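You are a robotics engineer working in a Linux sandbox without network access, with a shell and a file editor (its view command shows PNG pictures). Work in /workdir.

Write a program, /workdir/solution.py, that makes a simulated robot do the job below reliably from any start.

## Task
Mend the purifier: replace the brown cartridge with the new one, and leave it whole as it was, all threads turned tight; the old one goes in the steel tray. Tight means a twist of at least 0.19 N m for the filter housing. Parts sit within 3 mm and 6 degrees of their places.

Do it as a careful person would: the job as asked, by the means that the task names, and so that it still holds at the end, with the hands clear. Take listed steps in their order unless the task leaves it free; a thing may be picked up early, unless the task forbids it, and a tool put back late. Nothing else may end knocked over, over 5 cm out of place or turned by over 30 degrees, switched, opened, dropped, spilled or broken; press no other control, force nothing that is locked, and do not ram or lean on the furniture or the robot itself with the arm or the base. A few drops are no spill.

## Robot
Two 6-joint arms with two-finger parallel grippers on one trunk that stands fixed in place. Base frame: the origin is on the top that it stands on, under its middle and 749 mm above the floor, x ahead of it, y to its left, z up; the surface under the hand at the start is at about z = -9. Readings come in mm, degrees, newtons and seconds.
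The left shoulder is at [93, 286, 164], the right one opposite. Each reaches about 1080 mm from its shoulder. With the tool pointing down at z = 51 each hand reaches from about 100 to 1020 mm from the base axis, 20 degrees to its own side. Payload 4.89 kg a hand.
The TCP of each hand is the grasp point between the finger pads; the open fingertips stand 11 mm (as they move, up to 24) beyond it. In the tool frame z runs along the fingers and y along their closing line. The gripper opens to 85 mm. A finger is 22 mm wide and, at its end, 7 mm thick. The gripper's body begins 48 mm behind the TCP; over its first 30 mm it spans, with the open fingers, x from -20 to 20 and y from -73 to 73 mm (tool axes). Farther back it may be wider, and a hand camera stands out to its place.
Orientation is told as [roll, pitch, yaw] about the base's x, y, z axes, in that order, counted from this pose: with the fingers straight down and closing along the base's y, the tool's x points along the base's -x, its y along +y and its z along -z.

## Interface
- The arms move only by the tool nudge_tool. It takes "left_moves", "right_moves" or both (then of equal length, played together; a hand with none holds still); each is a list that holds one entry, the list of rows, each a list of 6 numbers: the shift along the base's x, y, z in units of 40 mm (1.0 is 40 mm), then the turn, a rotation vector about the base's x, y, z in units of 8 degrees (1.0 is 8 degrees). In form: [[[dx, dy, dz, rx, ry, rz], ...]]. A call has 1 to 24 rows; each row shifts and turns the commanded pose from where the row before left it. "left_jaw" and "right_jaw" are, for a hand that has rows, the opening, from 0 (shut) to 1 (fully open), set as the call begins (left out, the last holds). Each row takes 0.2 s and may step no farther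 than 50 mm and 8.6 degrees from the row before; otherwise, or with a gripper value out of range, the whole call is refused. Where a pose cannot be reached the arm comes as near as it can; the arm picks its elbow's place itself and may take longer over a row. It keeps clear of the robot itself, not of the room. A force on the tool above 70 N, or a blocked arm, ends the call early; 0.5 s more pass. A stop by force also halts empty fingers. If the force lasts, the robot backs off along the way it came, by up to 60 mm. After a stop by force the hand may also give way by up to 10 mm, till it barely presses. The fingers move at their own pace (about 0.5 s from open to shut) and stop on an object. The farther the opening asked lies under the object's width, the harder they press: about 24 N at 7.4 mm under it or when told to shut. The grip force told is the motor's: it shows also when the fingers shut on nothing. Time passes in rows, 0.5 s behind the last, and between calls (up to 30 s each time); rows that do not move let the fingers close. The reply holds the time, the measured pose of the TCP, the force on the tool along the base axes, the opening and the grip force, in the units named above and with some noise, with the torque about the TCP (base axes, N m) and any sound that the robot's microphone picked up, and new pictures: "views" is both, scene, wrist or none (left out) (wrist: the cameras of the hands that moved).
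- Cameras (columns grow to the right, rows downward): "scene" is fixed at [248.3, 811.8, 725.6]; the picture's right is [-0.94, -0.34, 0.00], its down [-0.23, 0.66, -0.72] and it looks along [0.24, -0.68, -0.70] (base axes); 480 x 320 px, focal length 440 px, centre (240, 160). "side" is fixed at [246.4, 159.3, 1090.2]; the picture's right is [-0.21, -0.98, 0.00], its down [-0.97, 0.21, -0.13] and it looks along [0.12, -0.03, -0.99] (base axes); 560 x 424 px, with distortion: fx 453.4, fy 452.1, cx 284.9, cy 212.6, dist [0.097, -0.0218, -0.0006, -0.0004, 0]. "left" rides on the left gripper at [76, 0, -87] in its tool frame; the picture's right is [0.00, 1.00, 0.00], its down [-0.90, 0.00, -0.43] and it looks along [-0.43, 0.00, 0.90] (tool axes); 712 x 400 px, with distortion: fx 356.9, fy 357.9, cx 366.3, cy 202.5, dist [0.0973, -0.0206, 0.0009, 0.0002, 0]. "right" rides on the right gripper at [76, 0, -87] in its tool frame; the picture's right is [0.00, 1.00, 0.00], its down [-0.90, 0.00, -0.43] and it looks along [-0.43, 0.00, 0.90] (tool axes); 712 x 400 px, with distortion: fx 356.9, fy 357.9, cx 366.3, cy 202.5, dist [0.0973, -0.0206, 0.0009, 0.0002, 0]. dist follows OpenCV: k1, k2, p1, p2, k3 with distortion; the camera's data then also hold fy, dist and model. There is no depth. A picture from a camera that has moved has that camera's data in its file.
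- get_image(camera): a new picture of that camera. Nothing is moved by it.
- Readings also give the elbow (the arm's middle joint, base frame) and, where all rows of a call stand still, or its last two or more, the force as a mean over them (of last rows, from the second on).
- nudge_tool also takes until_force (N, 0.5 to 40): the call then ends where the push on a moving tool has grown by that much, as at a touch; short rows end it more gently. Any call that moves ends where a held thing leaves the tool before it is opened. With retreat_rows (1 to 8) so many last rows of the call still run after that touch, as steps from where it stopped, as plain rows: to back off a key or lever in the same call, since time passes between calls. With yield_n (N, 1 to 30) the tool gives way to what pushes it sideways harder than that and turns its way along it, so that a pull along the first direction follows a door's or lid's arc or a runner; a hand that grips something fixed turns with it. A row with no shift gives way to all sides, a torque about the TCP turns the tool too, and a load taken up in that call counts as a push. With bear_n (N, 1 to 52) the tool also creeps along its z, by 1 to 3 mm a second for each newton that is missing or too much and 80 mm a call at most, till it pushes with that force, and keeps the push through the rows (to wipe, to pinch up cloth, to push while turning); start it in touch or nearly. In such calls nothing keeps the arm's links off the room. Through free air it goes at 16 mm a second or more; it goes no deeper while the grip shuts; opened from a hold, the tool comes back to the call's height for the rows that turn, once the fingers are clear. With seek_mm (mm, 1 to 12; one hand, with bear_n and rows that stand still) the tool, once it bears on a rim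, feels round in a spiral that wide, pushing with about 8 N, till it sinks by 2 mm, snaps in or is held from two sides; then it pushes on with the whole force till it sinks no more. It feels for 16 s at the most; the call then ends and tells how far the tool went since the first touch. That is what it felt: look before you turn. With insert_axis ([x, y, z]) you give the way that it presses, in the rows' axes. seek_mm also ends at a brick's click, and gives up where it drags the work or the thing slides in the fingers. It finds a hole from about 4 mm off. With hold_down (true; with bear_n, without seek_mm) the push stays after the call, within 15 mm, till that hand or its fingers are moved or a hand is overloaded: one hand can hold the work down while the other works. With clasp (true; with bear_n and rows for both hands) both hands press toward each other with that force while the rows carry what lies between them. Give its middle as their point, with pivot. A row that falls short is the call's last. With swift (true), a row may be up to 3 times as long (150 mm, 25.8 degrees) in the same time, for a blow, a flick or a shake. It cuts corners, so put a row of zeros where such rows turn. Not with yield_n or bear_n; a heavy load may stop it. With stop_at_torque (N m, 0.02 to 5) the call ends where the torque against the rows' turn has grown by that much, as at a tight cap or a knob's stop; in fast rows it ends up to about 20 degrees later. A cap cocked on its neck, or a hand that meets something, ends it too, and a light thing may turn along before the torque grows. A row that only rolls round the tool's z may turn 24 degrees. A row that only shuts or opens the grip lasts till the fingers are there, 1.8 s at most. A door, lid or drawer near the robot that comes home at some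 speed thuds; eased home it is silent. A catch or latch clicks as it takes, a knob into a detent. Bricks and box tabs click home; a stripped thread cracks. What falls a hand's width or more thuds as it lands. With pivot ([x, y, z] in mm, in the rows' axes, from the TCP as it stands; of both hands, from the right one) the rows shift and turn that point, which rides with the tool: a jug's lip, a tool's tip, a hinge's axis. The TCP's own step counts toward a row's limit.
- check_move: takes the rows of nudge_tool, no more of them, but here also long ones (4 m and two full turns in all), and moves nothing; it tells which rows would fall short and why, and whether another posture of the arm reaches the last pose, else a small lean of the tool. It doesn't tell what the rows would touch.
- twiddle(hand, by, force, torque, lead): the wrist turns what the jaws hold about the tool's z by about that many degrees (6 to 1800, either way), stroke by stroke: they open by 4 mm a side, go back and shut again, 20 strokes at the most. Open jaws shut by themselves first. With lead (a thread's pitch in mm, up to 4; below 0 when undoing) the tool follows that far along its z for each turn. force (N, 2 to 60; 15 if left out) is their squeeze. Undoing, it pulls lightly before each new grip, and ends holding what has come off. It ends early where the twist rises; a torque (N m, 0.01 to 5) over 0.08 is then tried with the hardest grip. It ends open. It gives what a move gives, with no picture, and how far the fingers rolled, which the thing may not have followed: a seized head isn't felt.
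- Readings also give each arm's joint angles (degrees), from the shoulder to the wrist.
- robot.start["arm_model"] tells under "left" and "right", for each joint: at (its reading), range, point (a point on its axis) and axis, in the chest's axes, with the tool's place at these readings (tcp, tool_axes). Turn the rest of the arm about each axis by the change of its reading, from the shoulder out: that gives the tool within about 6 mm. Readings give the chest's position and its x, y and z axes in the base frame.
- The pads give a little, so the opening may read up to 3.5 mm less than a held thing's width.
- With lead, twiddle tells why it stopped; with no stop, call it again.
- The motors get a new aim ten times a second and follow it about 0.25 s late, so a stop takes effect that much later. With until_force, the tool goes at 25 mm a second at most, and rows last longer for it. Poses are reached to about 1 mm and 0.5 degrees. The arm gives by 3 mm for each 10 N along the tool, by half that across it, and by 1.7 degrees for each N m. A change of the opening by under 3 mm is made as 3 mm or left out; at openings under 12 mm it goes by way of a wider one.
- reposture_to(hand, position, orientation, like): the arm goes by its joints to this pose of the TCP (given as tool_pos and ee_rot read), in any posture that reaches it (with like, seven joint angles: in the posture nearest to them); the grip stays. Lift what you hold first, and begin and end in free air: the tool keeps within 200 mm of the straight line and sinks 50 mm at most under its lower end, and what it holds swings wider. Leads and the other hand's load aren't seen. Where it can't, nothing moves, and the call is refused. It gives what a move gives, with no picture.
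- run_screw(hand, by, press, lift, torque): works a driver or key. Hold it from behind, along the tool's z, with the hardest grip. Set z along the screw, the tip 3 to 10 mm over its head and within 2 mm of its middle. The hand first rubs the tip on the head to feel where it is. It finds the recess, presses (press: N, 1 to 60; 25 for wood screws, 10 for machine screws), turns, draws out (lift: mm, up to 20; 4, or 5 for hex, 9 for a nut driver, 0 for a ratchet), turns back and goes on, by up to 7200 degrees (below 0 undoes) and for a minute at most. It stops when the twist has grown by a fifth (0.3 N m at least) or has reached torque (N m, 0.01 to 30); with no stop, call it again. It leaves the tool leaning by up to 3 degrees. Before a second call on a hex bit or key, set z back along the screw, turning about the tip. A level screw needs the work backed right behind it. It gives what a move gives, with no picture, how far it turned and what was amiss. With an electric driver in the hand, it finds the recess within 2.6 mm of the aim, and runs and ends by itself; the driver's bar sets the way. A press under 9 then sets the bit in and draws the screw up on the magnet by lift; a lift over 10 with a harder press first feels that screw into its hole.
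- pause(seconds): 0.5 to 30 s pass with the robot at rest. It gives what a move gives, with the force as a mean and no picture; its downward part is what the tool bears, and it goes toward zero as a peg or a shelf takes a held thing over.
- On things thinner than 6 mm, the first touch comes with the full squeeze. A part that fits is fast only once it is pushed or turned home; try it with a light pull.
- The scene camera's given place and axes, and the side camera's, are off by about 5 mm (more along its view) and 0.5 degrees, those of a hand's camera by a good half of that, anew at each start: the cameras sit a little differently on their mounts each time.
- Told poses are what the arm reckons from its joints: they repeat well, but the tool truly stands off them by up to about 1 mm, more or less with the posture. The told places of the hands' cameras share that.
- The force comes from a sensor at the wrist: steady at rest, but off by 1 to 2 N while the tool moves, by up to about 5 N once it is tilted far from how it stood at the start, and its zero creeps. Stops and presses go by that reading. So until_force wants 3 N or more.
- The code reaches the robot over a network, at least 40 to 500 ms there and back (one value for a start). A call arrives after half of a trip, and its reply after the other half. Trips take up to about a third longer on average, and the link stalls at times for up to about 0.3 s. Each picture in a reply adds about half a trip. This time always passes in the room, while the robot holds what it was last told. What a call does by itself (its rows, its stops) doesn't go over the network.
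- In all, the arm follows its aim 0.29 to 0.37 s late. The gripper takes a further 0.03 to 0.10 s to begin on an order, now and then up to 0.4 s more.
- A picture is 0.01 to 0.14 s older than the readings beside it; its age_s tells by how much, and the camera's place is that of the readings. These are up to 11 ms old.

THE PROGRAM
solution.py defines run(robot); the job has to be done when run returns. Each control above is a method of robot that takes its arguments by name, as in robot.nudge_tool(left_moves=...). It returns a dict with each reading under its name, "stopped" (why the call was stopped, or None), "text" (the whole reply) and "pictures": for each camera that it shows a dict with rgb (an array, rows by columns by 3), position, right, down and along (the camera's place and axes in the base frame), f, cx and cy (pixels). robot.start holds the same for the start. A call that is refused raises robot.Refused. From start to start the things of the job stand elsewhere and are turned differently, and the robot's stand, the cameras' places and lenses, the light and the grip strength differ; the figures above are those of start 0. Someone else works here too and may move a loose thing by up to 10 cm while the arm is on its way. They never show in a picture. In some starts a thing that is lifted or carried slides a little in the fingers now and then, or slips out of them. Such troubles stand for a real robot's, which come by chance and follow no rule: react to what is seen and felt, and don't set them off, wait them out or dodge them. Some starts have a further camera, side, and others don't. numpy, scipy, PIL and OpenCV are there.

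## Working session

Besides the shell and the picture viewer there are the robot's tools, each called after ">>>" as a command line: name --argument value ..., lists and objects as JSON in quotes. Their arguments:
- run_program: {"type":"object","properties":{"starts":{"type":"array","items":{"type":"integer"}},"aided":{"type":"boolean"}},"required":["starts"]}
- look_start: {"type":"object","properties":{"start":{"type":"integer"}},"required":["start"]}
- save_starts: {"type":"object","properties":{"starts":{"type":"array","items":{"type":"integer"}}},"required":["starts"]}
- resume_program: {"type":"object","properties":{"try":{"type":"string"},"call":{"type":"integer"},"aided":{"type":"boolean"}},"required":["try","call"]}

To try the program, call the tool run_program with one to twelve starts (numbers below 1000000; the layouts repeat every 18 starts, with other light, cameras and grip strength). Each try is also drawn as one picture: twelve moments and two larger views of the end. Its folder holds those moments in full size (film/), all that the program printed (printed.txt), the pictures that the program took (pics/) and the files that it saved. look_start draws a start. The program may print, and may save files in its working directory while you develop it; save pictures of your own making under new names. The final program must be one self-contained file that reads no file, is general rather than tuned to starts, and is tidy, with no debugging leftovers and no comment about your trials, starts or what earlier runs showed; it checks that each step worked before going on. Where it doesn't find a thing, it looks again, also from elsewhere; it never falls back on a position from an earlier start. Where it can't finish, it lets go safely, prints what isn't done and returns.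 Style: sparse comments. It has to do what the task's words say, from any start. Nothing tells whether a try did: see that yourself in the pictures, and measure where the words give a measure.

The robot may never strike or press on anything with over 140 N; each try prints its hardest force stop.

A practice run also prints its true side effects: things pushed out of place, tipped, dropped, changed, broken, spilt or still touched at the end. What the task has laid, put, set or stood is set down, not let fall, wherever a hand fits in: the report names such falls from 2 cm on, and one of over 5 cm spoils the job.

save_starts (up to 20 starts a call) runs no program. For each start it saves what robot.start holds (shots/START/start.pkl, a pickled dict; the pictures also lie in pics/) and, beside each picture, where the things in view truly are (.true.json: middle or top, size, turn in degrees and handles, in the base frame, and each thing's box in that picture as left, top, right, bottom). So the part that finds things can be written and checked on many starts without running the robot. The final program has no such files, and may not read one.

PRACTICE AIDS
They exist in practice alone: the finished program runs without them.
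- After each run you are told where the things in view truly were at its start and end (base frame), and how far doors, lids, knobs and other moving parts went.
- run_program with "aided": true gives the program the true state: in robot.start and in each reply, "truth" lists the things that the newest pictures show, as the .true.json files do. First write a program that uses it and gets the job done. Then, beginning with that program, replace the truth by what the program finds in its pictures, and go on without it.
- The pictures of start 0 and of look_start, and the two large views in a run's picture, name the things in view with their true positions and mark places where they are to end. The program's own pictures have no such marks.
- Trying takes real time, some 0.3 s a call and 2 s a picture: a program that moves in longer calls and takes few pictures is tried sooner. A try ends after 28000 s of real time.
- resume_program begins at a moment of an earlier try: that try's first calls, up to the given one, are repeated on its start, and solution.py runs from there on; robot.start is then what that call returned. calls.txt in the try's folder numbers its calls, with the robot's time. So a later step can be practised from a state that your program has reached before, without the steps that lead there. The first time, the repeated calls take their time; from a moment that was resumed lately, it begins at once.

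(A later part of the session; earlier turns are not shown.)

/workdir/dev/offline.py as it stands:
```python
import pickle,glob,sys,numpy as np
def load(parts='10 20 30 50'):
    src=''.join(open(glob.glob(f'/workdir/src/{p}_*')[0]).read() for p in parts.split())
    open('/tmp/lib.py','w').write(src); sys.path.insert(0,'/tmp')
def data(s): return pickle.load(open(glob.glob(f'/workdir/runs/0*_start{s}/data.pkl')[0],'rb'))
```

```bash
cd /workdir && cat src/70_job.py
```

```text
# ---------------------------------------------------------------- handling the pieces

SPARE, DRAG, MOVES = 18.0, 34.0, 4
LEAD, STROKES, TIGHT = 2.5, 20, 0.30
FEELING = np.r_[np.zeros((1, 3)), 1.1 * circle(6), 2.2 * circle(10)]


def turns(name):
    return range(0, 360, 180 if name == "bar" else 30)


def top_grip(name, yaw, lean):
    return tool(PIECES[name].grip * UP, yaw, lean)


def cross_width(name):
    """In a cross grip, the bar is taken by the ends of its handle."""
    return 43 if name == "bar" else PIECES[name].width


def cross_grip(name, pose, height, lean):
    """A grip across a piece, with the hand leaning by so much from the piece's axis towards its y."""
    depth = 0 if name == "bar" else 9
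    return (pose * tool(height * UP, np.copysign(90, lean), lean)).back(finger_reach(cross_width(name)) - depth)


def cross_grips(thing):
    """The grips across a piece, each with its cost and with a pose of the piece that goes with it."""
    poses = [(0, thing.pose), (0, thing.pose * spun(180))]
    if thing.name != "bar":
        flips = [Pose(), Pose(CARTRIDGE_HEIGHT * UP, turn([180, 0, 0]))][:1 + (thing.name in CARTRIDGES)]
        ends = [thing.pose * flip for flip in flips]
        ends = [level(end.p, heading(end.R[:, 2]) + 90) * Pose(R=turn([end.tilt(), 0, 0])) for end in ends]
        poses = [(abs(roll), end * spun(roll)) for end, roll in product(ends, (0, -12, 12, -24, 24))]
        if thing.pose.tilt() < UPRIGHT:
            poses = [(0, thing.pose * spun(roll)) for roll in range(0, 180, 20)]
    for (cost, pose), (rank, height) in product(poses, enumerate(PIECES[thing.name].across)):
        for lean, side in product((1, 30, 45, 60, 75, 90, 105, 120), (1, -1)):
            yield cost + 5 * rank + abs(lean - 45) / 10, pose, cross_grip(thing.name, pose, height, lean * side)


class Worker:
    def __init__(self, robot):
        self.rig = Rig(robot)
        self.eyes, self.things = Eyes(self.rig), self.rig.things
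        self.reserved, self.loosened, self.pulled = np.zeros((0, 4)), False, False
        self.ways = list(product((0, -25, 25), self.rig.hands))

    def room(self, hand, name, load=None, spare=SPARE, **options):
        ignore = [*filter(self.rig.seated, PIECES)] if self.rig.seated(name) else self.rig.nested(name)
        return Room(hand, PIECES[name].width + spare, ignore, load, **options)

    def clear(self, hand):
        if length(hand.aim.p - hand.rest.p) > 5:
            hand.go(hand.rest, OPEN)

    def withdraw(self):
        for hand in self.rig.hands:
            self.clear(hand)

    def grasp(self, hand, name, grip, watch=None, spare=SPARE, shy=SHY):
        watched = self.things[watch or name]
        relative = watched.pose.inverse() * grip
        hand.go(grip.back(HOVER), PIECES[name].width + spare, shy)
        self.eyes.confirm(hand, watched.name, 4 if watch else 12)
        hand.move((watched.pose * relative).back(HOVER))
        hand.engaged = True
        if hand.touch(watched.pose * relative, 5, force=6):
            hand.failed.append(hand.aim)
            self.eyes.lose(watched.name, "cannot be reached: the fingers met something")
        if not watch:
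            self.eyes.confirm(hand, name, 4)
            hand.move(watched.pose * relative)
        self.close(hand, name)

    def close(self, hand, name):
        hand.jaw(PIECES[name].width - 14)
        self.check_grip(hand, name)

    def check_grip(self, hand, name):
        if all(abs(hand.opening - width) > 4 for width in (PIECES[name].width, cross_width(name))):
            hand.load = {}
            self.eyes.lose(name, "is not in the fingers")

    def release(self, hand):
        hand.load, hand.engaged = {}, False
        hand.jaw(hand.opening + SPARE)
        hand.move(hand.aim.back(HOVER), 20)

    def lift(self, hand, name, shift):
        hand.load = {thing.name: hand.pose.inverse() * thing.pose for thing in self.rig.group(name)[0]}
        self.eyes.handled.add(name)
        low = hand.aim
        if hand.touch(low + shift, 5, force=10):
            self.check_grip(hand, name)
            hand.touch(low, 5, force=10)
            hand.load = {}
            raise Trouble(f"the {name} does not come free")
        hand.aim, hand.engaged = hand.pose, False
        self.check_grip(hand, name)

    def take(self, name, ways=None):
        """Takes a standing piece by its top and lifts it, in the first of the ways that has room; gives the hand."""
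        for lean, hand in (ways or self.ways) if self.things[name].pose.tilt() < UPRIGHT else ():
            grips = [self.things[name].pose * top_grip(name, yaw, lean) for yaw in turns(name)]
            for _, grip in self.room(hand, name).ranked(grips)[:1]:
                self.clear(hand.other)
                self.grasp(hand, name, grip)
                if name == "housing" and self.rig.seated(name):
                    self.unscrew(hand)
                self.lift(hand, name, (PIECES[name].entry + 20) * UP)
                return hand
        return None

    def fetch(self, name, ways=None):
        for _ in range(MOVES):
            if hand := self.take(name, ways):
                return hand
            self.free(name)
        raise Trouble(f"the {name} leaves no room for a hand")

    def clearance(self, name, points):
        """How much room there is for a piece at each of these points on the table."""
        nested, points = self.rig.nested(name), np.array(points)
        obstacles = Obstacles([thing for thing in self.things.values() if thing.name not in nested])
        gaps = [obstacles.gaps(np.c_[points + z * UP, np.zeros(len(points))]) for z in (10, 120)]
        spheres = *self.reserved, *self.rig.barred, *POLE
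        gaps += [length(points + 100 * UP - sphere[:3]) - sphere[3] for sphere in spheres]
        gaps += [length((points - hand.arm.root * hand.arm.mirror)[:, :2]) - 200 for hand in self.rig.hands]
        return np.min(gaps, axis=0)

    def spots(self, name):
        """Free places on the table from which the left hand can take a piece again, the handiest first."""
        left, grid = self.rig.left, self.eyes.bare
        gaps = self.clearance(name, grid)
        chosen = []
        for i in np.argsort(0.15 * length(grid - self.things["purifier"].pose.p) - np.minimum(gaps, 80)):
            if gaps[i] > 55 and all(length(grid[i] - spot) > 45 for spot in chosen):
                chosen.append(grid[i])
                grips = [tool(grid[i] + PIECES[name].grip * UP, yaw) for yaw in (0, 90, 180, 270)]
                if self.room(left, name).ranked(grips):
                    yield grid[i]

    def parking(self, hand, name, offset, origin, suits=None, lying=False):
        """A place for a held piece that the hand can get to. A lying one must be easy to stand up from there."""
        room, group = self.room(hand, name, {name: offset}), self.rig.group(name)[0]
        posture = group[0].tipped(TILTS[name][lying])
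        if not lying:
            posture += -min(group[0].pose.inverse()(thing.pose.p)[2] for thing in group) * UP
        for spot in islice(filter(suits, (Pose(spot) * posture for spot in self.spots(name))), 25):
            places = [level(spot.p - posture.p, yaw) * posture for yaw in range(0, 360, 30)]
            if lying:
                places = [place for place in places if self.handy(name, place)]
            for merit, goal in room.ranked([place * offset.inverse() for place in places])[:3]:
                if merit > 8 and room.route(origin, goal + 50 * UP):
                    return goal * offset
        return None

    def handy(self, name, pose):
        grips = [cross_grip(name, pose, PIECES[name].across[0], lean) for lean in (45, -45)]
        return any(merit > 15 for merit, _ in self.room(self.rig.left, name).ranked(grips))

    def set_down(self, hand, name, place, ground=None):
        """Stands a held piece at a place on the table, or in the thing named as its ground."""
        hand.go(place * hand.load[name].inverse() + (70 if ground else 50) * UP)
        self.check_grip(hand, name)
        view = self.eyes.held(hand, name)
        if ground:
            self.eyes.confirm(hand, ground, 8, view)
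        goal = place * hand.load[name].inverse()
        above = goal + (hand.aim.p - goal.p) * UP
        hand.move(above)
        if hand.touch(goal + 18 * UP, 5) or not hand.touch(goal + -15 * UP, 1):
            self.check_grip(hand, name)
            self.rig.barred.append(np.r_[place(100 * UP), 0])
            hand.move(above, 10)
            raise Blocked(f"the {name} did not meet the ground where it should")
        self.check_grip(hand, name)
        self.release(hand)
        put(self.rig.group(name)[0], place)
        self.eyes.confirm(hand, name, 12)

    def park(self, hand, name, suits=None):
        held = hand, name, hand.load[name], hand.aim
        if not (place := self.parking(*held, suits) or self.parking(*held, lying=True)):
            raise Trouble(f"there is no free place for the {name}")
        self.set_down(hand, name, place)

    def turn_over(self, name):
        """Takes a piece across and sets it on its foot, or else lays it down where that can be done."""
        tight, options = {"spare": cross_width(name) + 9 - PIECES[name].width, "shy": 0}, []
        rooms = {hand: self.room(hand, name, **tight) for hand in self.rig.hands}
        for hand, (cost, pose, grip) in product(rooms, cross_grips(self.things[name])):
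            options += [(min(merit, 25) - cost + 10 * (hand is self.rig.left), hand, grip, pose)
                        for merit, _ in rooms[hand].ranked([grip])]
        options.sort(key=first, reverse=True)
        for hand in rooms:
            hand.jaw(cross_width(name) + 9)
        for lying, (_, hand, grip, pose) in product((False, True), options):
            offset, shift = grip.inverse() * pose, 25 * UP - 50 * grip.R[:, 2]
            if (lying or offset.tilt() > 115) and hand.reaches(grip, rooms[hand]):
                if place := self.parking(hand, name, offset, grip + shift, lying=lying):
                    put(self.rig.group(name)[0], pose)
                    self.grasp(hand, name, grip, **tight)
                    self.lift(hand, name, shift)
                    self.set_down(hand, name, place)
                    return True
        return False

    def drag_out(self, name):
        """Drags or rolls a low piece under the shut fingertips, towards where there is more room."""
        thing = self.things[name]
        points = thing.pose(np.vstack([part.corners for part in thing.parts]))
        top = points[points[:, 2] > points[:, 2].max() - 1].mean(axis=0)
        side = max(circle(16), key=lambda side: self.clearance(name, thing.pose(thing.corners) + DRAG * side).min())
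        poses = [tool(top + 3 * UP - 5 * side, heading(side) + yaw, lean).back(finger_reach(0))
                 for lean, yaw in product((0, 10, -10, 25, -25), (0, 180))]
        for hand in self.rig.hands:
            hand.jaw(0)
            room = Room(hand, 0, self.rig.nested(name), shy=0)
            for _, pose in room.ranked(poses[:6]) + room.ranked(poses[6:]):
                if room.gap(pose + DRAG * side) > 2 and hand.reaches(pose, room):
                    hand.go(pose.back(HOVER), shy=0)
                    self.eyes.confirm(hand, name, 3)
                    hand.move(pose + 10 * UP, 10)
                    hand.engaged = True
                    if hand.touch(pose + -8 * UP, 1, force=3):
                        hand.move(hand.aim + -1.5 * UP)
                        hand.touch(hand.aim + DRAG * side, 3, force=10)
                    hand.move(hand.aim + 30 * UP)
                    self.eyes.lose(name, "had to be dragged into the open")

    def binned(self, name):
        return np.all(np.abs(self.things["tray"].pose.inverse()(self.things[name].centre)) < (62, 52, 50))

    def make_room(self, name):
        """Takes the nearest loose piece away from this one; false if there is none to take."""
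        obstacle, centre = Obstacles([self.things[name]]), self.things[name].centre
        gaps = {n: obstacle.gaps(placed(self.things[n].pose, self.things[n].beads)).min() for n in PIECES
                if self.rig.nested(n)[0] == n != name and not self.rig.seated(n) and not self.binned(n)}
        for other in sorted((n for n in gaps if gaps[n] < 60), key=gaps.get):
            if hand := self.take(other):
                self.park(hand, other, lambda place: length(place.p - centre) > 170)
            if hand or self.turn_over(other):
                return True
        return False

    def free(self, name):
        """One move towards having a tipped or hemmed-in piece stand in the open."""
        self.withdraw()
        loose = not self.rig.seated(name)
        if not (loose and self.turn_over(name) or self.make_room(name)):
            if loose and (name == "bar" or abs(self.things[name].pose.tilt() - 90) < 30):
                self.drag_out(name)
            self.eyes.lose(name, "is where no hand can take it")

    def stand_up(self, name):
        for _ in range(MOVES):
            if self.things[name].pose.tilt() > UPRIGHT:
                self.free(name)

    def insert(self, name):
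        """Brings a piece down on its seat and keeps hold of it."""
        hand, piece = self.fetch(name), PIECES[name]
        room = Room(hand, piece.width + SPARE, PIECES)
        goals = [self.rig.seat(name) * spun(yaw) * hand.load[name].inverse() for yaw in turns(name)]
        options = room.ranked(goals[:1] * (name in ("bar", "cage"))) or room.ranked(goals)
        if not options:
            raise Trouble(f"there is no room to put the {name} in with this grip")
        twist = self.rig.seat(name).inverse() * options[0][1] * hand.load[name]
        hand.go(options[0][1] + (piece.entry + 25) * UP)
        for shift in FEELING:
            self.check_grip(hand, name)
            self.eyes.confirm(hand, "purifier", 4, self.eyes.held(hand, name))
            goal = self.rig.seat(name) * twist * hand.load[name].inverse() + shift
            hand.move(goal + (hand.aim.p - goal.p) * UP)
            met = hand.touch(goal + -6 * UP, 2)
            self.check_grip(hand, name)
            height = hand.pose.p[2] - goal.p[2]
            if met and height < piece.slack:
                put(self.rig.group(name)[0], self.rig.seat(name) * twist + (name == "housing") * height * UP)
                hand.load, hand.engaged = {}, True
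                return hand
            hand.move(hand.aim + 5 * UP)
        hand.move(goal + (piece.entry + 25) * UP, 10)
        raise Trouble(f"the {name} does not go onto its seat")

    def swing(self, hand, way):
        """How far the upright tool can roll, anticlockwise for a way of 1."""
        room, angle = Room(hand, PIECES["housing"].width + 12, PIECES), 0
        while (way * hand.joints[5] + angle < 155
               and room.gap(hand.aim * spun(-way * (angle + 10))) > 1):
            angle += 10
        return way * angle

    def regrip(self, hand, way):
        """Takes a fresh, upright hold of the housing, with the wrist wound back."""
        hand.jaw(PIECES["housing"].width + 12)
        hand.aim = hand.pose
        hand.move(tool(self.things["housing"].pose(PIECES["housing"].grip * UP), heading(-hand.aim.R[:, 0])))
        hand.roll(self.swing(hand, -way))
        self.close(hand, "housing")

    def stroke(self, hand, way, step, torque):
        """Turns the housing along its thread; gives the angle, and whether the torque ended it."""
        angle, before = self.swing(hand, way), hand.joints[5]
        free = hand.roll(angle, step, LEAD * angle / 360, stop_at_torque=torque)
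        self.check_grip(hand, "housing")
        angle = hand.joints[5] - before
        self.things["housing"].pose += LEAD * angle / 360 * UP
        return abs(angle), not free

    def unscrew(self, hand):
        """Turns the housing till a light pull lifts it. A thread that binds is first turned in a little."""
        binds = self.loosened
        for _ in range(STROKES):
            if binds:
                self.regrip(hand, -1)
                hand.roll(-50, 10, stop_at_torque=0.12)
            self.regrip(hand, 1)
            _, binds = self.stroke(hand, 1, 23, 0.3 if self.loosened else 1.2)
            self.loosened |= not binds
            low = hand.aim
            if not hand.touch(low + 5 * UP, 0.6):
                self.things["housing"].pose += 5 * UP
                return
            hand.move(low, 2)
        raise Trouble("the housing does not come off its thread")

    def tighten(self, hand):
        turned = 0.0
        for _ in range(STROKES):
            self.regrip(hand, -1)
            angle, stopped = self.stroke(hand, -1, 10, 0.12)
            turned += angle
            while stopped and hand.joints[5] > -170:
                hand.roll(-3)
                twist = hand.twist()
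                if twist > TIGHT and hand.twist() > TIGHT:
                    if turned < 540:
                        raise Trouble("the housing binds before it is down")
                    return
                stopped = twist > 0.08
        raise Trouble("the housing does not get tight")


# ---------------------------------------------------------------- the job

ATTEMPTS, BLOCKS = 10, 3
SURVEY_SHIFTS = (0, 0, 0), (-40, 70, 20), (80, -60, 0)


class Job(Worker):
    def pulls(self, cage, holder, hold):
        """The other hand's grips on the stopper while the cage is held, with their merits, the best first."""
        body, found = holder.body(hold, PIECES["cage"].width), []
        room = self.room(holder.other, "stopper", other=body, shy=0)
        for yaw in (180, 150, 210, 30, 330):
            pull = top_grip("stopper", heading(hold.R[:, 2]) + yaw, 0) + cage(CAGE_HEIGHT * UP)
            if min(room.gap(pull), room.gap(pull.back(HOVER))) > 6:
                found.append((min(bead_gap(placed(pull, room.gripper), room.other_arm) - 17, 40), pull, room))
        return sorted(found, key=first, reverse=True)

    def side_hold(self, cage):
        """The best hand and its pose to hold the cage from the side, if there is room for that."""
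        holds = [tool(cage(55 * UP), yaw, pitch).back(4) for yaw, pitch in product(range(0, 360, 5), (-55, -65))]
        options = [(min(merit, pull[0]) + 30 * abs(hold.R[2, 2]), hand, hold) for hand in self.rig.hands
                   for merit, hold in self.room(hand, "cage").ranked(holds) for pull in self.pulls(cage, hand, hold)]
        return max(options, key=first, default=())[1:]

    def prepare(self):
        """Keeps the room for holding the cage free of parked things."""
        if plan := self.side_hold(self.things["cage"].pose):
            hand, hold = plan
            self.reserved = np.vstack([hand.body(hold.back(distance), OPEN) for distance in (0, HOVER)])

    def take_off(self, name):
        if self.rig.seated(name) or "old" in self.rig.nested(name):
            self.park(self.fetch(name), name)

    def feel_stopper(self):
        """Sets shut fingertips on the stopper; gives the hand, and its pose if the stopper were home."""
        top = self.things["cage"].pose((CAGE_HEIGHT + 13 + finger_reach(0)) * UP)
        for hand in self.rig.hands:
            for _, home in Room(hand, 0, PIECES).ranked([tool(top, yaw) for yaw in turns("stopper")])[:1]:
                self.clear(hand.other)
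                hand.go(home + 30 * UP, 0)
                if not hand.touch(home + 11 * UP, 3):
                    hand.touch(home + -8 * UP, 0.6)
                return hand, home
        raise Trouble("no hand has room at the stopper")

    def stopper_rise(self):
        """How far an earlier pull has left the stopper standing out."""
        if not self.pulled:
            return 0.0
        hand, home = self.feel_stopper()
        rise = max(hand.pose.p[2] - home.p[2], 0.0)
        hand.move(home + 50 * UP)
        return rise

    def draw_stopper(self):
        cage = self.things["cage"]
        if cage.pose.tilt() > UPRIGHT or not self.side_hold(cage.pose):
            self.park(self.fetch("cage"), "cage", self.side_hold)
        if not (plan := self.side_hold(cage.pose)):
            raise Trouble("there is no room to hold the cage")
        holder, hold = plan
        puller, rise = holder.other, self.stopper_rise()
        self.clear(puller)
        self.grasp(holder, "cage", hold, watch="cage")
        puller.jaw(PIECES["stopper"].width + SPARE)
        pulls = self.pulls(cage.pose, holder, holder.aim)
        pull = next((pull for _, pull, room in pulls if puller.reaches(pull, room)), None)
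        if pull is None:
            holder.failed.append(hold)
            raise Trouble("the hands are in each other's way")
        self.grasp(puller, "stopper", pull + rise * UP, watch="cage", shy=0)
        low, self.pulled = puller.aim + -rise * UP, True
        if not puller.move(low + 22 * UP, 2) or puller.opening < PIECES["stopper"].width - 4:
            raise Trouble("the stopper did not stay in the fingers")
        puller.touch(low + 7.5 * UP, 1, force=3)
        self.things["stopper"].pose = cage.pose + (CAGE_HEIGHT + 4.8) * UP
        self.release(puller)
        self.clear(puller)
        self.release(holder)
        self.reserved = np.zeros((0, 4))

    def tray_place(self, hand, grip):
        """The merit of the best place in the tray for the brown cartridge with this grip, and that place."""
        room, found = Room(hand, PIECES["old"].width + SPARE, ["old", "tray"]), []
        for x, y in product((0, -32, 32), (0, -22, 22)):
            spot = self.things["tray"].pose((x, y, TRAY_FLOOR))
            goals = [level(spot, yaw) * grip for yaw in turns("old")]
            found += [(merit - np.hypot(x, y) / 6, goal * grip.inverse()) for merit, goal in room.ranked(goals)]
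        return max(found, key=first, default=(-99, None))

    def discard(self):
        if self.binned("old"):
            return
        merits = {(lean, hand): self.tray_place(hand, top_grip("old", 0, lean))[0] for lean, hand in self.ways}
        hand = self.fetch("old", sorted(merits, key=lambda way: -min(merits[way], 10)))
        _, place = self.tray_place(hand, hand.load["old"].inverse())
        if place is None:
            raise Trouble(f"the {hand.name} hand has no room at the tray")
        self.set_down(hand, "old", place, "tray")

    def put_on(self, *names):
        for name in names:
            if not self.rig.seated(name, 4):
                hand = self.insert(name)
                self.release(hand)
                self.eyes.confirm(hand, name, 3)

    def press_stopper(self):
        hand, home = self.feel_stopper()
        for force in (25, 33, 40):
            hand.touch(home + -20 * UP, 1, force=force)
            height = hand.pose.p[2] - home.p[2]
            if height < 2:
                break
        hand.move(home + 50 * UP)
        if abs(height) > 2.5:
            raise Trouble("the stopper does not go home")
        self.things["stopper"].pose = self.rig.seat("stopper")

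    def close_housing(self):
        hand = self.insert("housing")
        self.tighten(hand)
        self.things["housing"].pose = self.rig.seat("housing")
        self.release(hand)
        self.eyes.confirm(hand, "housing", 3)

    def steps(self):
        return [("find the things", self.prepare),
                ("stand the new cartridge up", self.stand_up, "new"),
                ("take the locking bar off", self.take_off, "bar"),
                ("unscrew the housing", self.take_off, "housing"),
                ("draw the stopper", self.draw_stopper),
                ("take the cage off", self.take_off, "cage"),
                ("put the brown cartridge in the tray", self.discard),
                ("put the new cartridge in", self.put_on, "new"),
                ("put the cage back", self.put_on, "new", "cage"),
                ("press the stopper home", self.press_stopper),
                ("screw the housing tight", self.close_housing),
                ("put the locking bar back", self.put_on, "bar"),
                ("take the hands away", self.withdraw)]

    def back_off(self):
        """Lets go of whatever is not being carried, the upper hand first."""
        for hand in sorted(self.rig.hands, key=lambda hand: -hand.aim.p[2]):
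            if hand.engaged and not hand.load:
                self.release(hand)
                self.clear(hand)
            for name in list(hand.load)[:1]:
                with suppress(Trouble):
                    self.check_grip(hand, name)

    def unload(self):
        for hand in self.rig.hands:
            for name in list(hand.load)[:1]:
                self.clear(hand.other)
                self.park(hand, name)

    def attempt(self, what, step, *arguments):
        for count in range(ATTEMPTS):
            try:
                self.back_off()
                if self.eyes.lost:
                    self.eyes.survey(SURVEY_SHIFTS[:1 + count // 2])
                self.unload()
                step(*arguments)
                return True
            except (Trouble, self.rig.robot.Refused) as trouble:
                print(f"Trying to {what}: {trouble}")
                if isinstance(trouble, Blocked):
                    if len(self.rig.barred) >= BLOCKS:
                        break
                    self.eyes.doubt("leaflet")
        return False

    def give_up(self):
        for step in (self.back_off, self.unload, self.withdraw):
            with suppress(Trouble, self.rig.robot.Refused):
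                step()


def run(robot):
    job = Job(robot)
    steps = job.steps()
    while steps and job.attempt(*steps[0]):
        del steps[0]
    if steps:
        job.give_up()
        print("Not done: " + ", ".join(map(first, steps)))
    else:
        print("The cartridge is replaced and the purifier is closed.")
```

```bash
cd /workdir && grep -n "def held" -A14 dev/solution_055.py; cat dev/sub.py; cat src/60_eyes.py
```

```text
1004:    def held(self, hand, name):
1005-        """Measures how a piece sits in the fingers, and gives the view."""
1006-        view, (group, others) = self.look(hand), self.rig.group(name)
1007-        slid = [hand.pose * Pose((x, 0, z), turn([0, angle, 0])) * hand.load[name]
1008-                for x, z, angle in product((-4, 0, 4), (-4, 0, 4, 8, 12), range(-15, 16, 5))]
1009-        if fit([view], group, others, GRIPPED, hand.pose) < 0.8:
1010-            pose = group[0].pose
1011-            if best_fit([view], group, others, [pose] + slid, GRIPPED, hand.pose, 0.08) < CONFIRMED:
1012-                put(group, pose)
1013-        hand.load = {thing.name: hand.pose.inverse() * thing.pose for thing in group}
1014-        return view
1015-
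1016-
1017-# ---------------------------------------------------------------- handling the pieces
1018-
def sub(f,a,b):
    import glob; f=glob.glob('/workdir/src/%s_*'%f)[0]
    s=open(f).read(); assert s.count(a)==1,(f,a,s.count(a)); open(f,'w').write(s.replace(a,b))
def between(f,a,b,new):
    import glob; f=glob.glob('/workdir/src/%s_*'%f)[0]; s=open(f).read(); assert s.count(a)==1,(a,s.count(a)); i=s.index(a); j=s.index(b,i); open(f,'w').write(s[:i]+new+s[j:])


# ---------------------------------------------------------------- looking

LEVEL = (5, 5, 0.3, 0, 0, 4)
FREE = (5, 5, 6, 0, 0, 4)
TUMBLED = (5, 5, 6, 6, 6, 6)
GRIPPED = (2, 0.5, 2, 0.3, 3, 0.3)


class Eyes:
    def __init__(self, rig):
        self.rig, self.things = rig, rig.things
        self.mounts = {hand: Pose() for hand in rig.hands}
        self.lost, self.handled = {*FIXTURES, "new"}, {*PIECES} - {"new"}
        self.misses, self.origins = {name: [] for name in SHAPES}, {name: [] for name in SHAPES}
        self.calibrated, self.bare, self.background = False, np.zeros((0, 3)), []

    def look(self, hand):
        hand.follow([hand.aim], views="wrist")
        hand.aim = hand.pose
        robot = np.r_[hand.body(), hand.other.body()]
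        return View(self.rig.reply["pictures"][hand.name], self.mounts[hand], robot)

    def tour(self, stops):
        """Each hand's views, with its poses, from those of the stops that it can get to."""
        seen = {hand: {} for hand in self.rig.hands}
        for hand, pose in stops:
            with suppress(Trouble):
                hand.go(pose, None if hand.load else OPEN)
                view = self.look(hand)
                seen[hand][view] = hand.pose
        return seen

    def mount_by_fingers(self, hand, seen):
        """The open fingers in its pictures tell where on the hand a camera sits."""
        camera, fingers = None, Thing("fingers", Pose())
        views = [copy(view) for view in seen]
        for view, pose in zip(views, seen.values()):
            camera = view.told = pose.inverse() * view.told
            view.remount(Pose())
        seeds = []
        for depth in range(-15, 16, 3) if views else ():
            fingers.pose = Pose(camera.p * depth / length(camera.p))
            seeds.append(fingers.pose + slide(views, [fingers], [], 8, 0.5)[1])
        if best_fit(views, [fingers], [], seeds, (4, 4, 4, 0, 0, 0.2), camera) < FOUND:
            raise Trouble(f"the {hand.name} camera does not show its fingers")
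        self.mounts[hand] = camera.inverse() * fingers.pose.inverse() * camera
        for view in seen:
            view.remount(self.mounts[hand])

    def orient(self, views):
        """Its two housings look alike, so the plinth alone tells which way round the purifier stands."""
        group, _ = self.rig.group("purifier")
        ways = [group[0].pose, group[0].pose * level((SPAN, 0, 0), 180)]
        housings = [Thing("housing", pose + HOUSING_Z * UP) for pose in ways]
        put(group, max(ways, key=lambda pose: fit(views, [Thing("plinth", pose)], housings, LEVEL)))

    def calibrate(self, seen):
        """Close views round the purifier give the table's height and the tilt of the cameras."""
        left, right = self.rig.hands
        above = self.rig.seat("bar")(90 * UP)
        ranked = [Room(left, OPEN).ranked([tool(above, yaw + d) for d in (0, 30, 60)]) for yaw in (-150, -30, 90)]
        stops = sorted((options[0][1] for options in ranked if options), key=lambda pose: left.arm.joints(pose)[5])
        close = list(self.tour([(left, pose) for pose in stops])[left])
        group, others = self.rig.group("purifier")
        fit(close + list(seen[left]), group, others, FREE, askew=0.4)
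        if fit(close, group, others, FREE) < FOUND:
            raise Trouble("the purifier does not show from close by")
        fit(list(seen[right]), group, others, np.zeros(6), askew=0.2)
        self.mounts = {hand: list(seen[hand])[0].mount for hand in seen}
        self.rig.table, self.calibrated = group[0].pose.p[2], True
        for name in ("cage", "stopper", "old"):
            self.things[name] = Thing(name, self.rig.seat(name))

    def ground(self, views, sought=None):
        """Points on all that the thing sought can rest on."""
        known = [thing for thing in self.things.values() if thing.name not in {*self.lost, sought}]
        ground, self.bare = table_top(views, known, self.rig.table)
        for thing in known if sought in PIECES else ():
            inside = np.abs(thing.pose.inverse()(ground) - thing.parts[0].centre) < thing.parts[0].half
            ground[inside[:, 0] & inside[:, 1], 2] += FLOORS.get(thing.name, 0)
        return ground

    def among(self, name):
        group, others = self.rig.group(name)
        return group, [thing for thing in others if thing.name not in self.lost]

    def guesses(self, views, name):
        """Batches of poses to try a thing at, the usual ones first, each with its spread."""
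        group, others = self.among(name)
        ground = self.ground(views, name)
        yield [group[0].pose] + resting(views, group, others, ground, TILTS[name]), LEVEL
        if name in PIECES:
            yield lodged(views, group, others, self.rig.table, [0]), FREE
            caught = lodged(views, group, others, self.rig.table, [15, 35])
            yield caught + resting(views, group, others, ground, [15, 35, 55, 75, 110]), TUMBLED

    def search(self, views, name):
        """Finds a thing anew. Once it has been handled, what showed elsewhere before the work began cannot be it."""
        group, others = self.among(name)
        before, found = group[0].pose, None
        least = FOUND if name in {*self.lost, *FIXTURES} else CLEAR
        for poses, spread in self.guesses(views, name):
            best = least
            for guess in poses:
                score = best_fit(views, group, others, [guess], spread if self.calibrated else FREE)
                pose = group[0].pose
                merit = score - 0.08 * group[0].near(self.misses[name], 30)
                if name == "leaflet":
                    merit += weaker_end(views, group, others) - 0.3
                expected = guess is before or spread == FREE or group[0].near(self.origins[name], 50)
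                if merit > best and (expected or name not in self.handled
                                     or score > fit(self.background, group, others, spread) + 0.15):
                    found, best, least = pose, merit, merit + 0.08
            put(group, before)
            if spread == FREE and found and (least > 0.74 or name not in self.handled and not self.misses[name]):
                break
        put(group, found or before)
        if name in self.lost and not found:
            raise Trouble(f"the {name} is nowhere to be seen")

    def trace(self, views, name, reach, least):
        """Whether a thing shows within reach of where it should be; if so, its pose is corrected."""
        group, others = self.among(name)
        before = group[0].pose
        poses = [before, before + slide(views, group, others, reach, reach / 12)[1]]
        if best_fit(views, group, others, poses, LEVEL, favour=0.08) >= least:
            return True
        put(group, before)
        return False

    def in_sight(self, views, name):
        if name in PIECES and (self.rig.holder(name) or self.rig.nested(name)[0] != name):
            return False
        thing, others = self.things[name], self.among(name)[1]
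        return any(view.shows(thing.pose(thing.corners), others).mean() > 0.7 for view in views)

    def moved(self, views, name):
        """Whether a thing is seen to be gone from its place, whatever became of what rides on it."""
        group, others = self.among(name)
        return (self.in_sight(views, name) and not self.trace(views, name, 6, CLEAR)
                and fit(views, [copy(group[0])], group[1:] + others, LEVEL) < CLEAR)

    def survey(self, shifts):
        """Looks over the table, once for each shift of the viewpoints, and finds what is lost or was moved."""
        left, right = self.rig.hands
        stops = [(left, 540, 400), (left, 350, 420), (right, 370, -110), (right, 350, -310), (left, 350, 130)]
        last_seen = [self.things[name].centre for name in self.lost if self.origins[name]]
        stops += [(left if y > -80 else right, x + 100, y) for x, y, _ in last_seen]
        seen = self.tour([(hand, tool((x, y, 400), 0, 20) + shift) for (hand, x, y), shift in product(stops, shifts)])
        views = [*seen[left], *seen[right]]
        if not self.calibrated:
            for hand in seen:
                self.mount_by_fingers(hand, seen[hand])
            away = level(-1e4 * UP, -90)
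            self.things.update({name: Thing(name, away) for name in self.lost})
            self.things.update({name: Thing(name, self.rig.seat(name)) for name in ("bar", "housing")})
            self.search(views, "purifier")
            self.orient(views)
            self.rig.table = self.things["purifier"].pose.p[2]
            self.search(views, "leaflet")
            self.calibrate(seen)
            self.lost -= {"purifier", "leaflet"}
        for name in (*FIXTURES, *PIECES):
            if name in self.lost or self.moved(views, name):
                self.search(views, name)
            self.lost.discard(name)
            if not self.background or name not in self.handled:
                self.origins[name].append(self.things[name].centre)
        self.ground(views)
        self.background = self.background or views

    def doubt(self, name):
        self.lost.add("cage" if name == "stopper" else name)
        if name not in self.handled:
            self.misses[name] = self.misses[name][-2:] + [self.things[name].centre]

    def lose(self, name, why):
        self.doubt(name)
        raise Trouble(f"the {name} {why}")

    def confirm(self, hand, name, reach, view=None):
        if not self.trace([view or self.look(hand)], name, reach, CONFIRMED):
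            hand.failed.append(hand.aim)
            self.lose(name, "is not where it was")

    def held(self, hand, name):
        """Measures how a piece sits in the fingers, and gives the view."""
        view, before, (group, others) = self.look(hand), hand.load[name], self.rig.group(name)
        slid = [hand.pose * Pose((x, 0, z), turn([0, angle, 0])) * before
                for x, z, angle in product((-4, 0, 4), (-4, 0, 4, 8, 12), range(-15, 16, 5))]
        swung = [hand.pose * Pose(15 * UP, turn([0, angle, 0])) * Pose(-15 * UP) * before
                 for angle in range(-70, 71, 5)]
        if fit([view], group, others, GRIPPED, hand.pose) < 0.8:
            pose = group[0].pose
            if best_fit([view], group, others, [pose] + slid + swung, GRIPPED, hand.pose, 0.08) < CONFIRMED:
                put(group, pose)
        hand.load = {thing.name: hand.pose.inverse() * thing.pose for thing in group}
        if (before.inverse() * hand.load[name]).tilt() > 22:
            raise Trouble(f"the {name} has swung round in the fingers")
        return view
```

```bash
cd /workdir && cat src/50_rig.py; cat dev/t_fake.py
```

```text
# ---------------------------------------------------------------- moving

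POLE = np.r_[beads((0, 0, 0), (0, 0, 80), 60), beads((0, 0, 100), (-170, 0, 900), 40)]
OPEN, HOVER, UPRIGHT = 85.0, 70.0, 12.0
SLANTS = (0, 0), (0.6, 0), (0, 0.6), (-0.6, 0), (0, -0.6)
SHY = 27.0  # nearer to itself than this, the robot may refuse to go


class Room:
    """The free space round one arm and its load; the other arm rests unless its body is given."""

    def __init__(self, hand, opening, ignore=(), load=None, other=None, shy=SHY):
        things, load = hand.rig.things, load or {}
        self.arm, self.table, self.failed, self.shy = hand.arm, hand.rig.table, hand.failed, shy
        self.obstacles = Obstacles([t for n, t in things.items() if n not in ignore and n not in load])
        self.gripper = hand_beads(opening)
        self.carried = np.vstack([self.gripper] + [placed(at, things[n].beads) for n, at in load.items()])
        self.other = hand.other.body(hand.other.rest, OPEN) if other is None else other
        self.other_arm = self.other[:-len(self.gripper)]

    def gap(self, pose):
        joints = self.arm.joints(pose)
        if joints is None:
            return -1e3
        foot, inner, outer = self.arm.links(joints)
        hand = placed(pose, self.carried)
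        gripper = hand[:len(self.gripper)]
        moving, links = np.r_[gripper, outer], np.r_[inner, outer]
        if (moving[:, 2] - moving[:, 3]).min() < self.table + 1:
            return -1e2
        padded = np.r_[inner + [0, 0, 0, 2], outer + [0, 0, 0, 18], hand]
        return min(self.obstacles.gaps(padded).min(), bead_gap(np.r_[links, hand], POLE),
                   bead_gap(hand, np.r_[foot, inner, self.other]),
                   bead_gap(gripper, np.r_[foot, inner, self.other_arm]) - self.shy,
                   bead_gap(links, self.other) - SHY, 6 * (self.arm.limits[2, 1] - joints[2]))

    def ranked(self, poses):
        """The poses that leave room to come and go, each with its merit, the best first."""
        found = []
        for pose in poses:
            least = self.gap(pose)
            if least > 2:
                ways = ((0.5, 0), (1, 0), (0, 2), (1, 2))
                least = min(least, *(self.gap(pose.back(back * HOVER) + up * HOVER * UP) for back, up in ways))
            if least > 2:
                tried = sum(length(p.p - pose.p) < 150 and length(turn_of(p.R.T @ pose.R)) < 20 for p in self.failed)
                found.append((min(least, 35) / (1 + tried) - abs(self.arm.joints(pose)[5]) / 40, pose))
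        return sorted(found, key=first, reverse=True)

    def raised(self, pose, height, slant):
        outward = (pose.p - self.arm.root * self.arm.mirror) * [1, 1, 0]
        return pose + (height - pose.p[2]) * (UP + slant * outward / length(outward))

    def route(self, origin, goal):
        """Up, across and down to the goal, no higher than it takes to stay clear."""
        at_origin, at_goal = self.gap(origin), self.gap(goal)
        ways = product(SLANTS, (20, 6), (0, 40, 80, 120, 170, 230, 300))
        for slants, margin, rise in ways if at_goal > 1 else ():
            height = max(origin.p[2], goal.p[2]) + rise
            a, b = self.raised(origin, height, slants[0]), self.raised(goal, height, slants[1])
            qa, qb = self.arm.joints(a), self.arm.joints(b)
            if qa is None or qb is None:
                continue
            n = int(max(np.abs(qb - qa).max() / 5, length(b.p - a.p) / 20)) + 1
            across = [self.arm.pose(qa + (qb - qa) * i / n) for i in range(1, n)] + [b]
            legs = [(line(origin, a, 20), min(0.4 * margin, at_origin - 2)),
                    (across, np.clip(min(self.gap(a + 80 * UP), self.gap(b + 80 * UP)) - 2, 1, margin)),
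                    (line(b, goal, 20), min(0.4 * margin, at_goal - 1))]
            if all(self.gap(pose) >= need for leg, need in legs for pose in leg):
                return thinned([origin] + [pose for leg, _ in legs for pose in leg])
        return None


def thinned(path):
    """Drops the first pose and all that a row can step over."""
    kept = [path[0]]
    for pose, following in zip(path[1:], path[2:]):
        if length(following.p - kept[-1].p) > 45 or length(turn_of(following.R @ kept[-1].R.T)) > 8:
            kept += line(kept[-1], pose)
    return kept[1:] + line(kept[-1], path[-1])


class Hand:
    def __init__(self, rig, name):
        self.rig, self.name, self.arm = rig, name, Arm(name, rig.reply)
        self.aim = self.pose
        self.rest = tool(np.multiply((480, 420, 400), self.arm.mirror))
        self.load, self.engaged, self.failed = {}, False, []

    def read(self, key):
        return np.array(self.rig.reply[f"{self.name}_{key}"], float)

    @property
    def pose(self):
        angles = Rotation.from_euler("xyz", self.read("ee_rot"), degrees=True)
        return Pose(self.read("tool_pos"), angles.as_matrix() @ DOWN)

    @property
    def joints(self):
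        return np.delete(self.read("joint angles"), 2)

    @property
    def opening(self):
        return float(self.read("opening"))

    @property
    def other(self):
        return self.rig.right if self is self.rig.left else self.rig.left

    def body(self, pose=None, opening=None):
        joints = self.joints if pose is None else self.arm.joints(pose)
        gripper = placed(pose or self.pose, hand_beads(opening or self.opening))
        return np.vstack([*self.arm.links(joints), gripper])

    def rows(self, poses):
        rows = [np.r_[(b.p - a.p) / 40, turn_of(b.R @ a.R.T) / 8].tolist() for a, b in zip([self.aim] + poses, poses)]
        return {self.name + "_moves": [rows]}

    def reaches(self, grip, room):
        """Whether there is a way to a grip that the robot allows, with the fingers as they are."""
        path = room.route(self.aim, grip.back(HOVER))
        if path is None:
            return False
        sparse = path[::-1][::len(path) // 23 + 1][::-1]
        return "short" not in self.rig.robot.check_move(**self.rows(sparse + [grip]))["text"]

    def follow(self, poses, jaw=None, **options):
        """Moves through the poses; false if the move was stopped."""
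        if jaw is not None:
            options[self.name + "_jaw"] = float(np.clip(jaw / OPEN, 0, 1))
        while poses:
            stretch, poses = poses[:24], poses[24:]
            self.rig.reply = self.rig.robot.nudge_tool(**self.rows(stretch), **options)
            stopped = self.rig.reply["stopped"]
            self.aim = self.pose if stopped else stretch[-1]
            for name, offset in self.load.items():
                self.rig.things[name].pose = self.pose * offset
            if stopped:
                return False
            if "out of reach" in self.rig.reply["text"] and length(self.pose.p - self.aim.p) > 2:
                self.failed.append(self.aim)
                self.aim = self.pose
                raise Trouble(f"the {self.name} arm fell short")
        return True

    def move(self, goal, step=45.0, **options):
        return self.follow(line(self.aim, goal, step), **options)

    def jaw(self, opening):
        return self.follow([self.aim], jaw=opening)

    def touch(self, goal, step, force=4.0):
        """Moves towards the goal; true if something was met on the way."""
        return not self.move(goal, step, until_force=force)

    def roll(self, angle, step=23.0, rise=0.0, **options):
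        """Turns the upright tool anticlockwise, as seen from above."""
        n = int(np.ceil(abs(angle) / step))
        return self.follow([Pose(self.aim.p + rise * t * UP, self.aim.R @ turn(-angle * t * UP))
                            for t in np.arange(1, n + 1) / max(n, 1)], **options)

    def twist(self, readings=2):
        """The mean torque about the vertical."""
        total = 0.0
        for _ in range(readings):
            self.rig.reply = self.rig.robot.pause(seconds=0.5)
            total += self.read("wrist_torque")[2]
        return total / readings

    def go(self, goal, jaw=None, shy=SHY):
        if jaw is not None and jaw < self.opening - 3:
            self.jaw(jaw)
        room = Room(self, max(jaw or 0, self.opening), load=self.load, other=self.other.body(), shy=shy)
        origin, path = self.aim, room.route(self.aim, goal)
        if path is None:
            self.failed.append(goal)
            raise Trouble(f"the {self.name} hand has no free way to {goal.p.round()}")
        if not self.follow(path, jaw) or length(self.pose.p - goal.p) > 4:
            why, self.aim = self.rig.reply["stopped"] or f"the {self.name} hand ended off its goal", self.pose
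            if "left the tool" in why:
                raise Trouble(why)
            self.failed.append(goal)
            self.rig.barred.append(np.r_[goal.p, 50])
            self.retrace([origin] + path)
            raise Blocked(why)

    def retrace(self, path):
        """Goes back along the part of a path that it has passed."""
        passed = np.argmin([length(pose.p - self.aim.p) + length(turn_of(pose.R.T @ self.aim.R)) for pose in path])
        nearest, *rest = path[:max(passed, 1)][::-1]
        self.follow(line(self.aim, nearest) + rest)


class Rig:
    def __init__(self, robot):
        self.robot, self.reply = robot, robot.start
        self.things, self.table, self.barred = {}, -5.0, []
        self.hands = self.left, self.right = Hand(self, "left"), Hand(self, "right")

    def seat(self, name):
        return self.things["purifier"].pose * Pose(PIECES[name].seat)

    def seated(self, name, height=17):
        off = self.seat(name).inverse() * self.things[name].pose
        return off.tilt() < UPRIGHT and length(off.p[:2]) < 6 and abs(off.p[2]) < height and not self.holder(name)

    def holder(self, name):
        return next((hand for hand in self.hands if name in hand.load), None)

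    def nested(self, name):
        """The pieces that share a place with this one, itself included."""
        inverse = self.things[name].pose.inverse()
        return [n for n in PIECES if self.holder(n) is self.holder(name)
                and length(inverse(self.things[n].centre) / [12, 12, 140]) < 1]

    def group(self, name):
        """A thing and what moves with it, and all other things."""
        riders = []
        if name == "purifier":
            riders = [n for n in PIECES if n in self.things and self.seated(n)]
        elif name == "cage":
            pinned = length(self.things["stopper"].pose.p - self.things[name].pose(CAGE_HEIGHT * UP)) < 2
            riders = [n for n in self.nested(name) if n == "stopper" or pinned and n in CARTRIDGES]
        group = [self.things[n] for n in [name] + riders]
        return group, [thing for thing in self.things.values() if thing not in group]
import sys,glob,time,io,contextlib,os
from offline import *
n='lib%d'%os.getpid(); open(f'/tmp/{n}.py','w').write(''.join(open(f).read() for f in sorted(glob.glob('/workdir/src/*.py')))); sys.path.insert(0,'/tmp')
exec(f'from {n} import *')
import vis
class Fake:
    class Refused(Exception): pass
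    def __init__(s,st):
        d,s.th,s.vs=vis.scene(st); s.start=dict(d['start']); s.r=dict(s.start); s.arms={h:Arm(h,s.start) for h in('left','right')}; s.turned=0
    def check_move(s,**k): return dict(text="")
    def pause(s,seconds): return dict(s.r,left_wrist_torque=[0,0,.4],right_wrist_torque=[0,0,.4])
    def nudge_tool(s,**k):
        for a in s.arms.values(): a.limits[2,1]=161
        r=dict(s.r); r['stopped']=None; r['text']=''
        for h in s.arms:
            if h+'_moves' not in k: continue
            P=Pose(r[h+'_tool_pos'],Rotation.from_euler('xyz',r[h+'_ee_rot'],degrees=True).as_matrix()@DOWN)
            q0=np.delete(r[h+'_joint angles'],2)
            for row in k[h+'_moves'][0]:
                assert length(row[:3])<=1.25
                P=Pose(P.p+np.array(row[:3])*40,turn(np.array(row[3:])*8)@P.R); r['clock']+=.2
                q=s.arms[h].joints(P); assert q is not None and np.abs(q-q0).max()<40,(q,q0); q0=q
                if k.get('stop_at_torque',1)<.5:
                    s.turned-=row[5]*8
                    if s.turned>1050: r['stopped']='t'; break
            r[h+'_tool_pos']=P.p; r[h+'_ee_rot']=Rotation.from_matrix(P.R@DOWN).as_euler('xyz',degrees=True); r[h+'_joint angles']=np.insert(q,2,0)
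            if h+'_jaw' in k: r[h+'_opening']=k[h+'_jaw']*85
        r['clock']+=.8; s.r=r; return r
def touch(self,goal,step,force=4):
    f=sys._getframe(1).f_code.co_name
    if f=='set_down' and step<2: self.move(goal+15*UP); return True
    if f=='insert': self.move(goal+6*UP); return True
    if f=='press_stopper' and force>5: self.move(goal+20*UP); return True
    self.move(goal); return False
Hand.touch=touch
def survey(s,shift):
    rig=s.rig; f=rig.robot; rig.left.go(tool((350,420,400),0,20)); rig.right.go(tool((350,-310,400),0,20)); rig.left.go(tool((350,130,400),0,20))
    for k,t in f.th.items(): s.things[k]=Thing(k,Pose(t.pose.p,t.pose.R))
    for k in ('cage','stopper'): s.things[k]=Thing(k,rig.seat(k))
    rig.table=s.things['purifier'].pose.p[2]; assert len(s.lost)==5,s.lost; s.lost=[]; s.ground(f.vs[:4])
Eyes.survey=survey; Eyes.confirm=lambda *a:None; Eyes.held=lambda *a:None
Worker.close=lambda s,h,n: h.jaw(PIECES[n].width)
old=Worker.set_down
def sd(s,h,n,p,*a): print('PARK',h.name[0],n,p.p[:2].round().astype(int)); old(s,h,n,p,*a)
Worker.set_down=sd
for st in map(int,sys.argv[1:]) if sys.argv[1:] else range(18,36):
    t=time.time(); f=Fake(st); o=io.StringIO()
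    try:
        with contextlib.redirect_stdout(o): run(f)
    finally: print(st-18,round(f.r['clock']),round(time.time()-t,1),o.getvalue().replace('PARK','').replace('\n',' ').replace('The cartridge is replaced and the purifier is closed.','ok'),flush=True)
```

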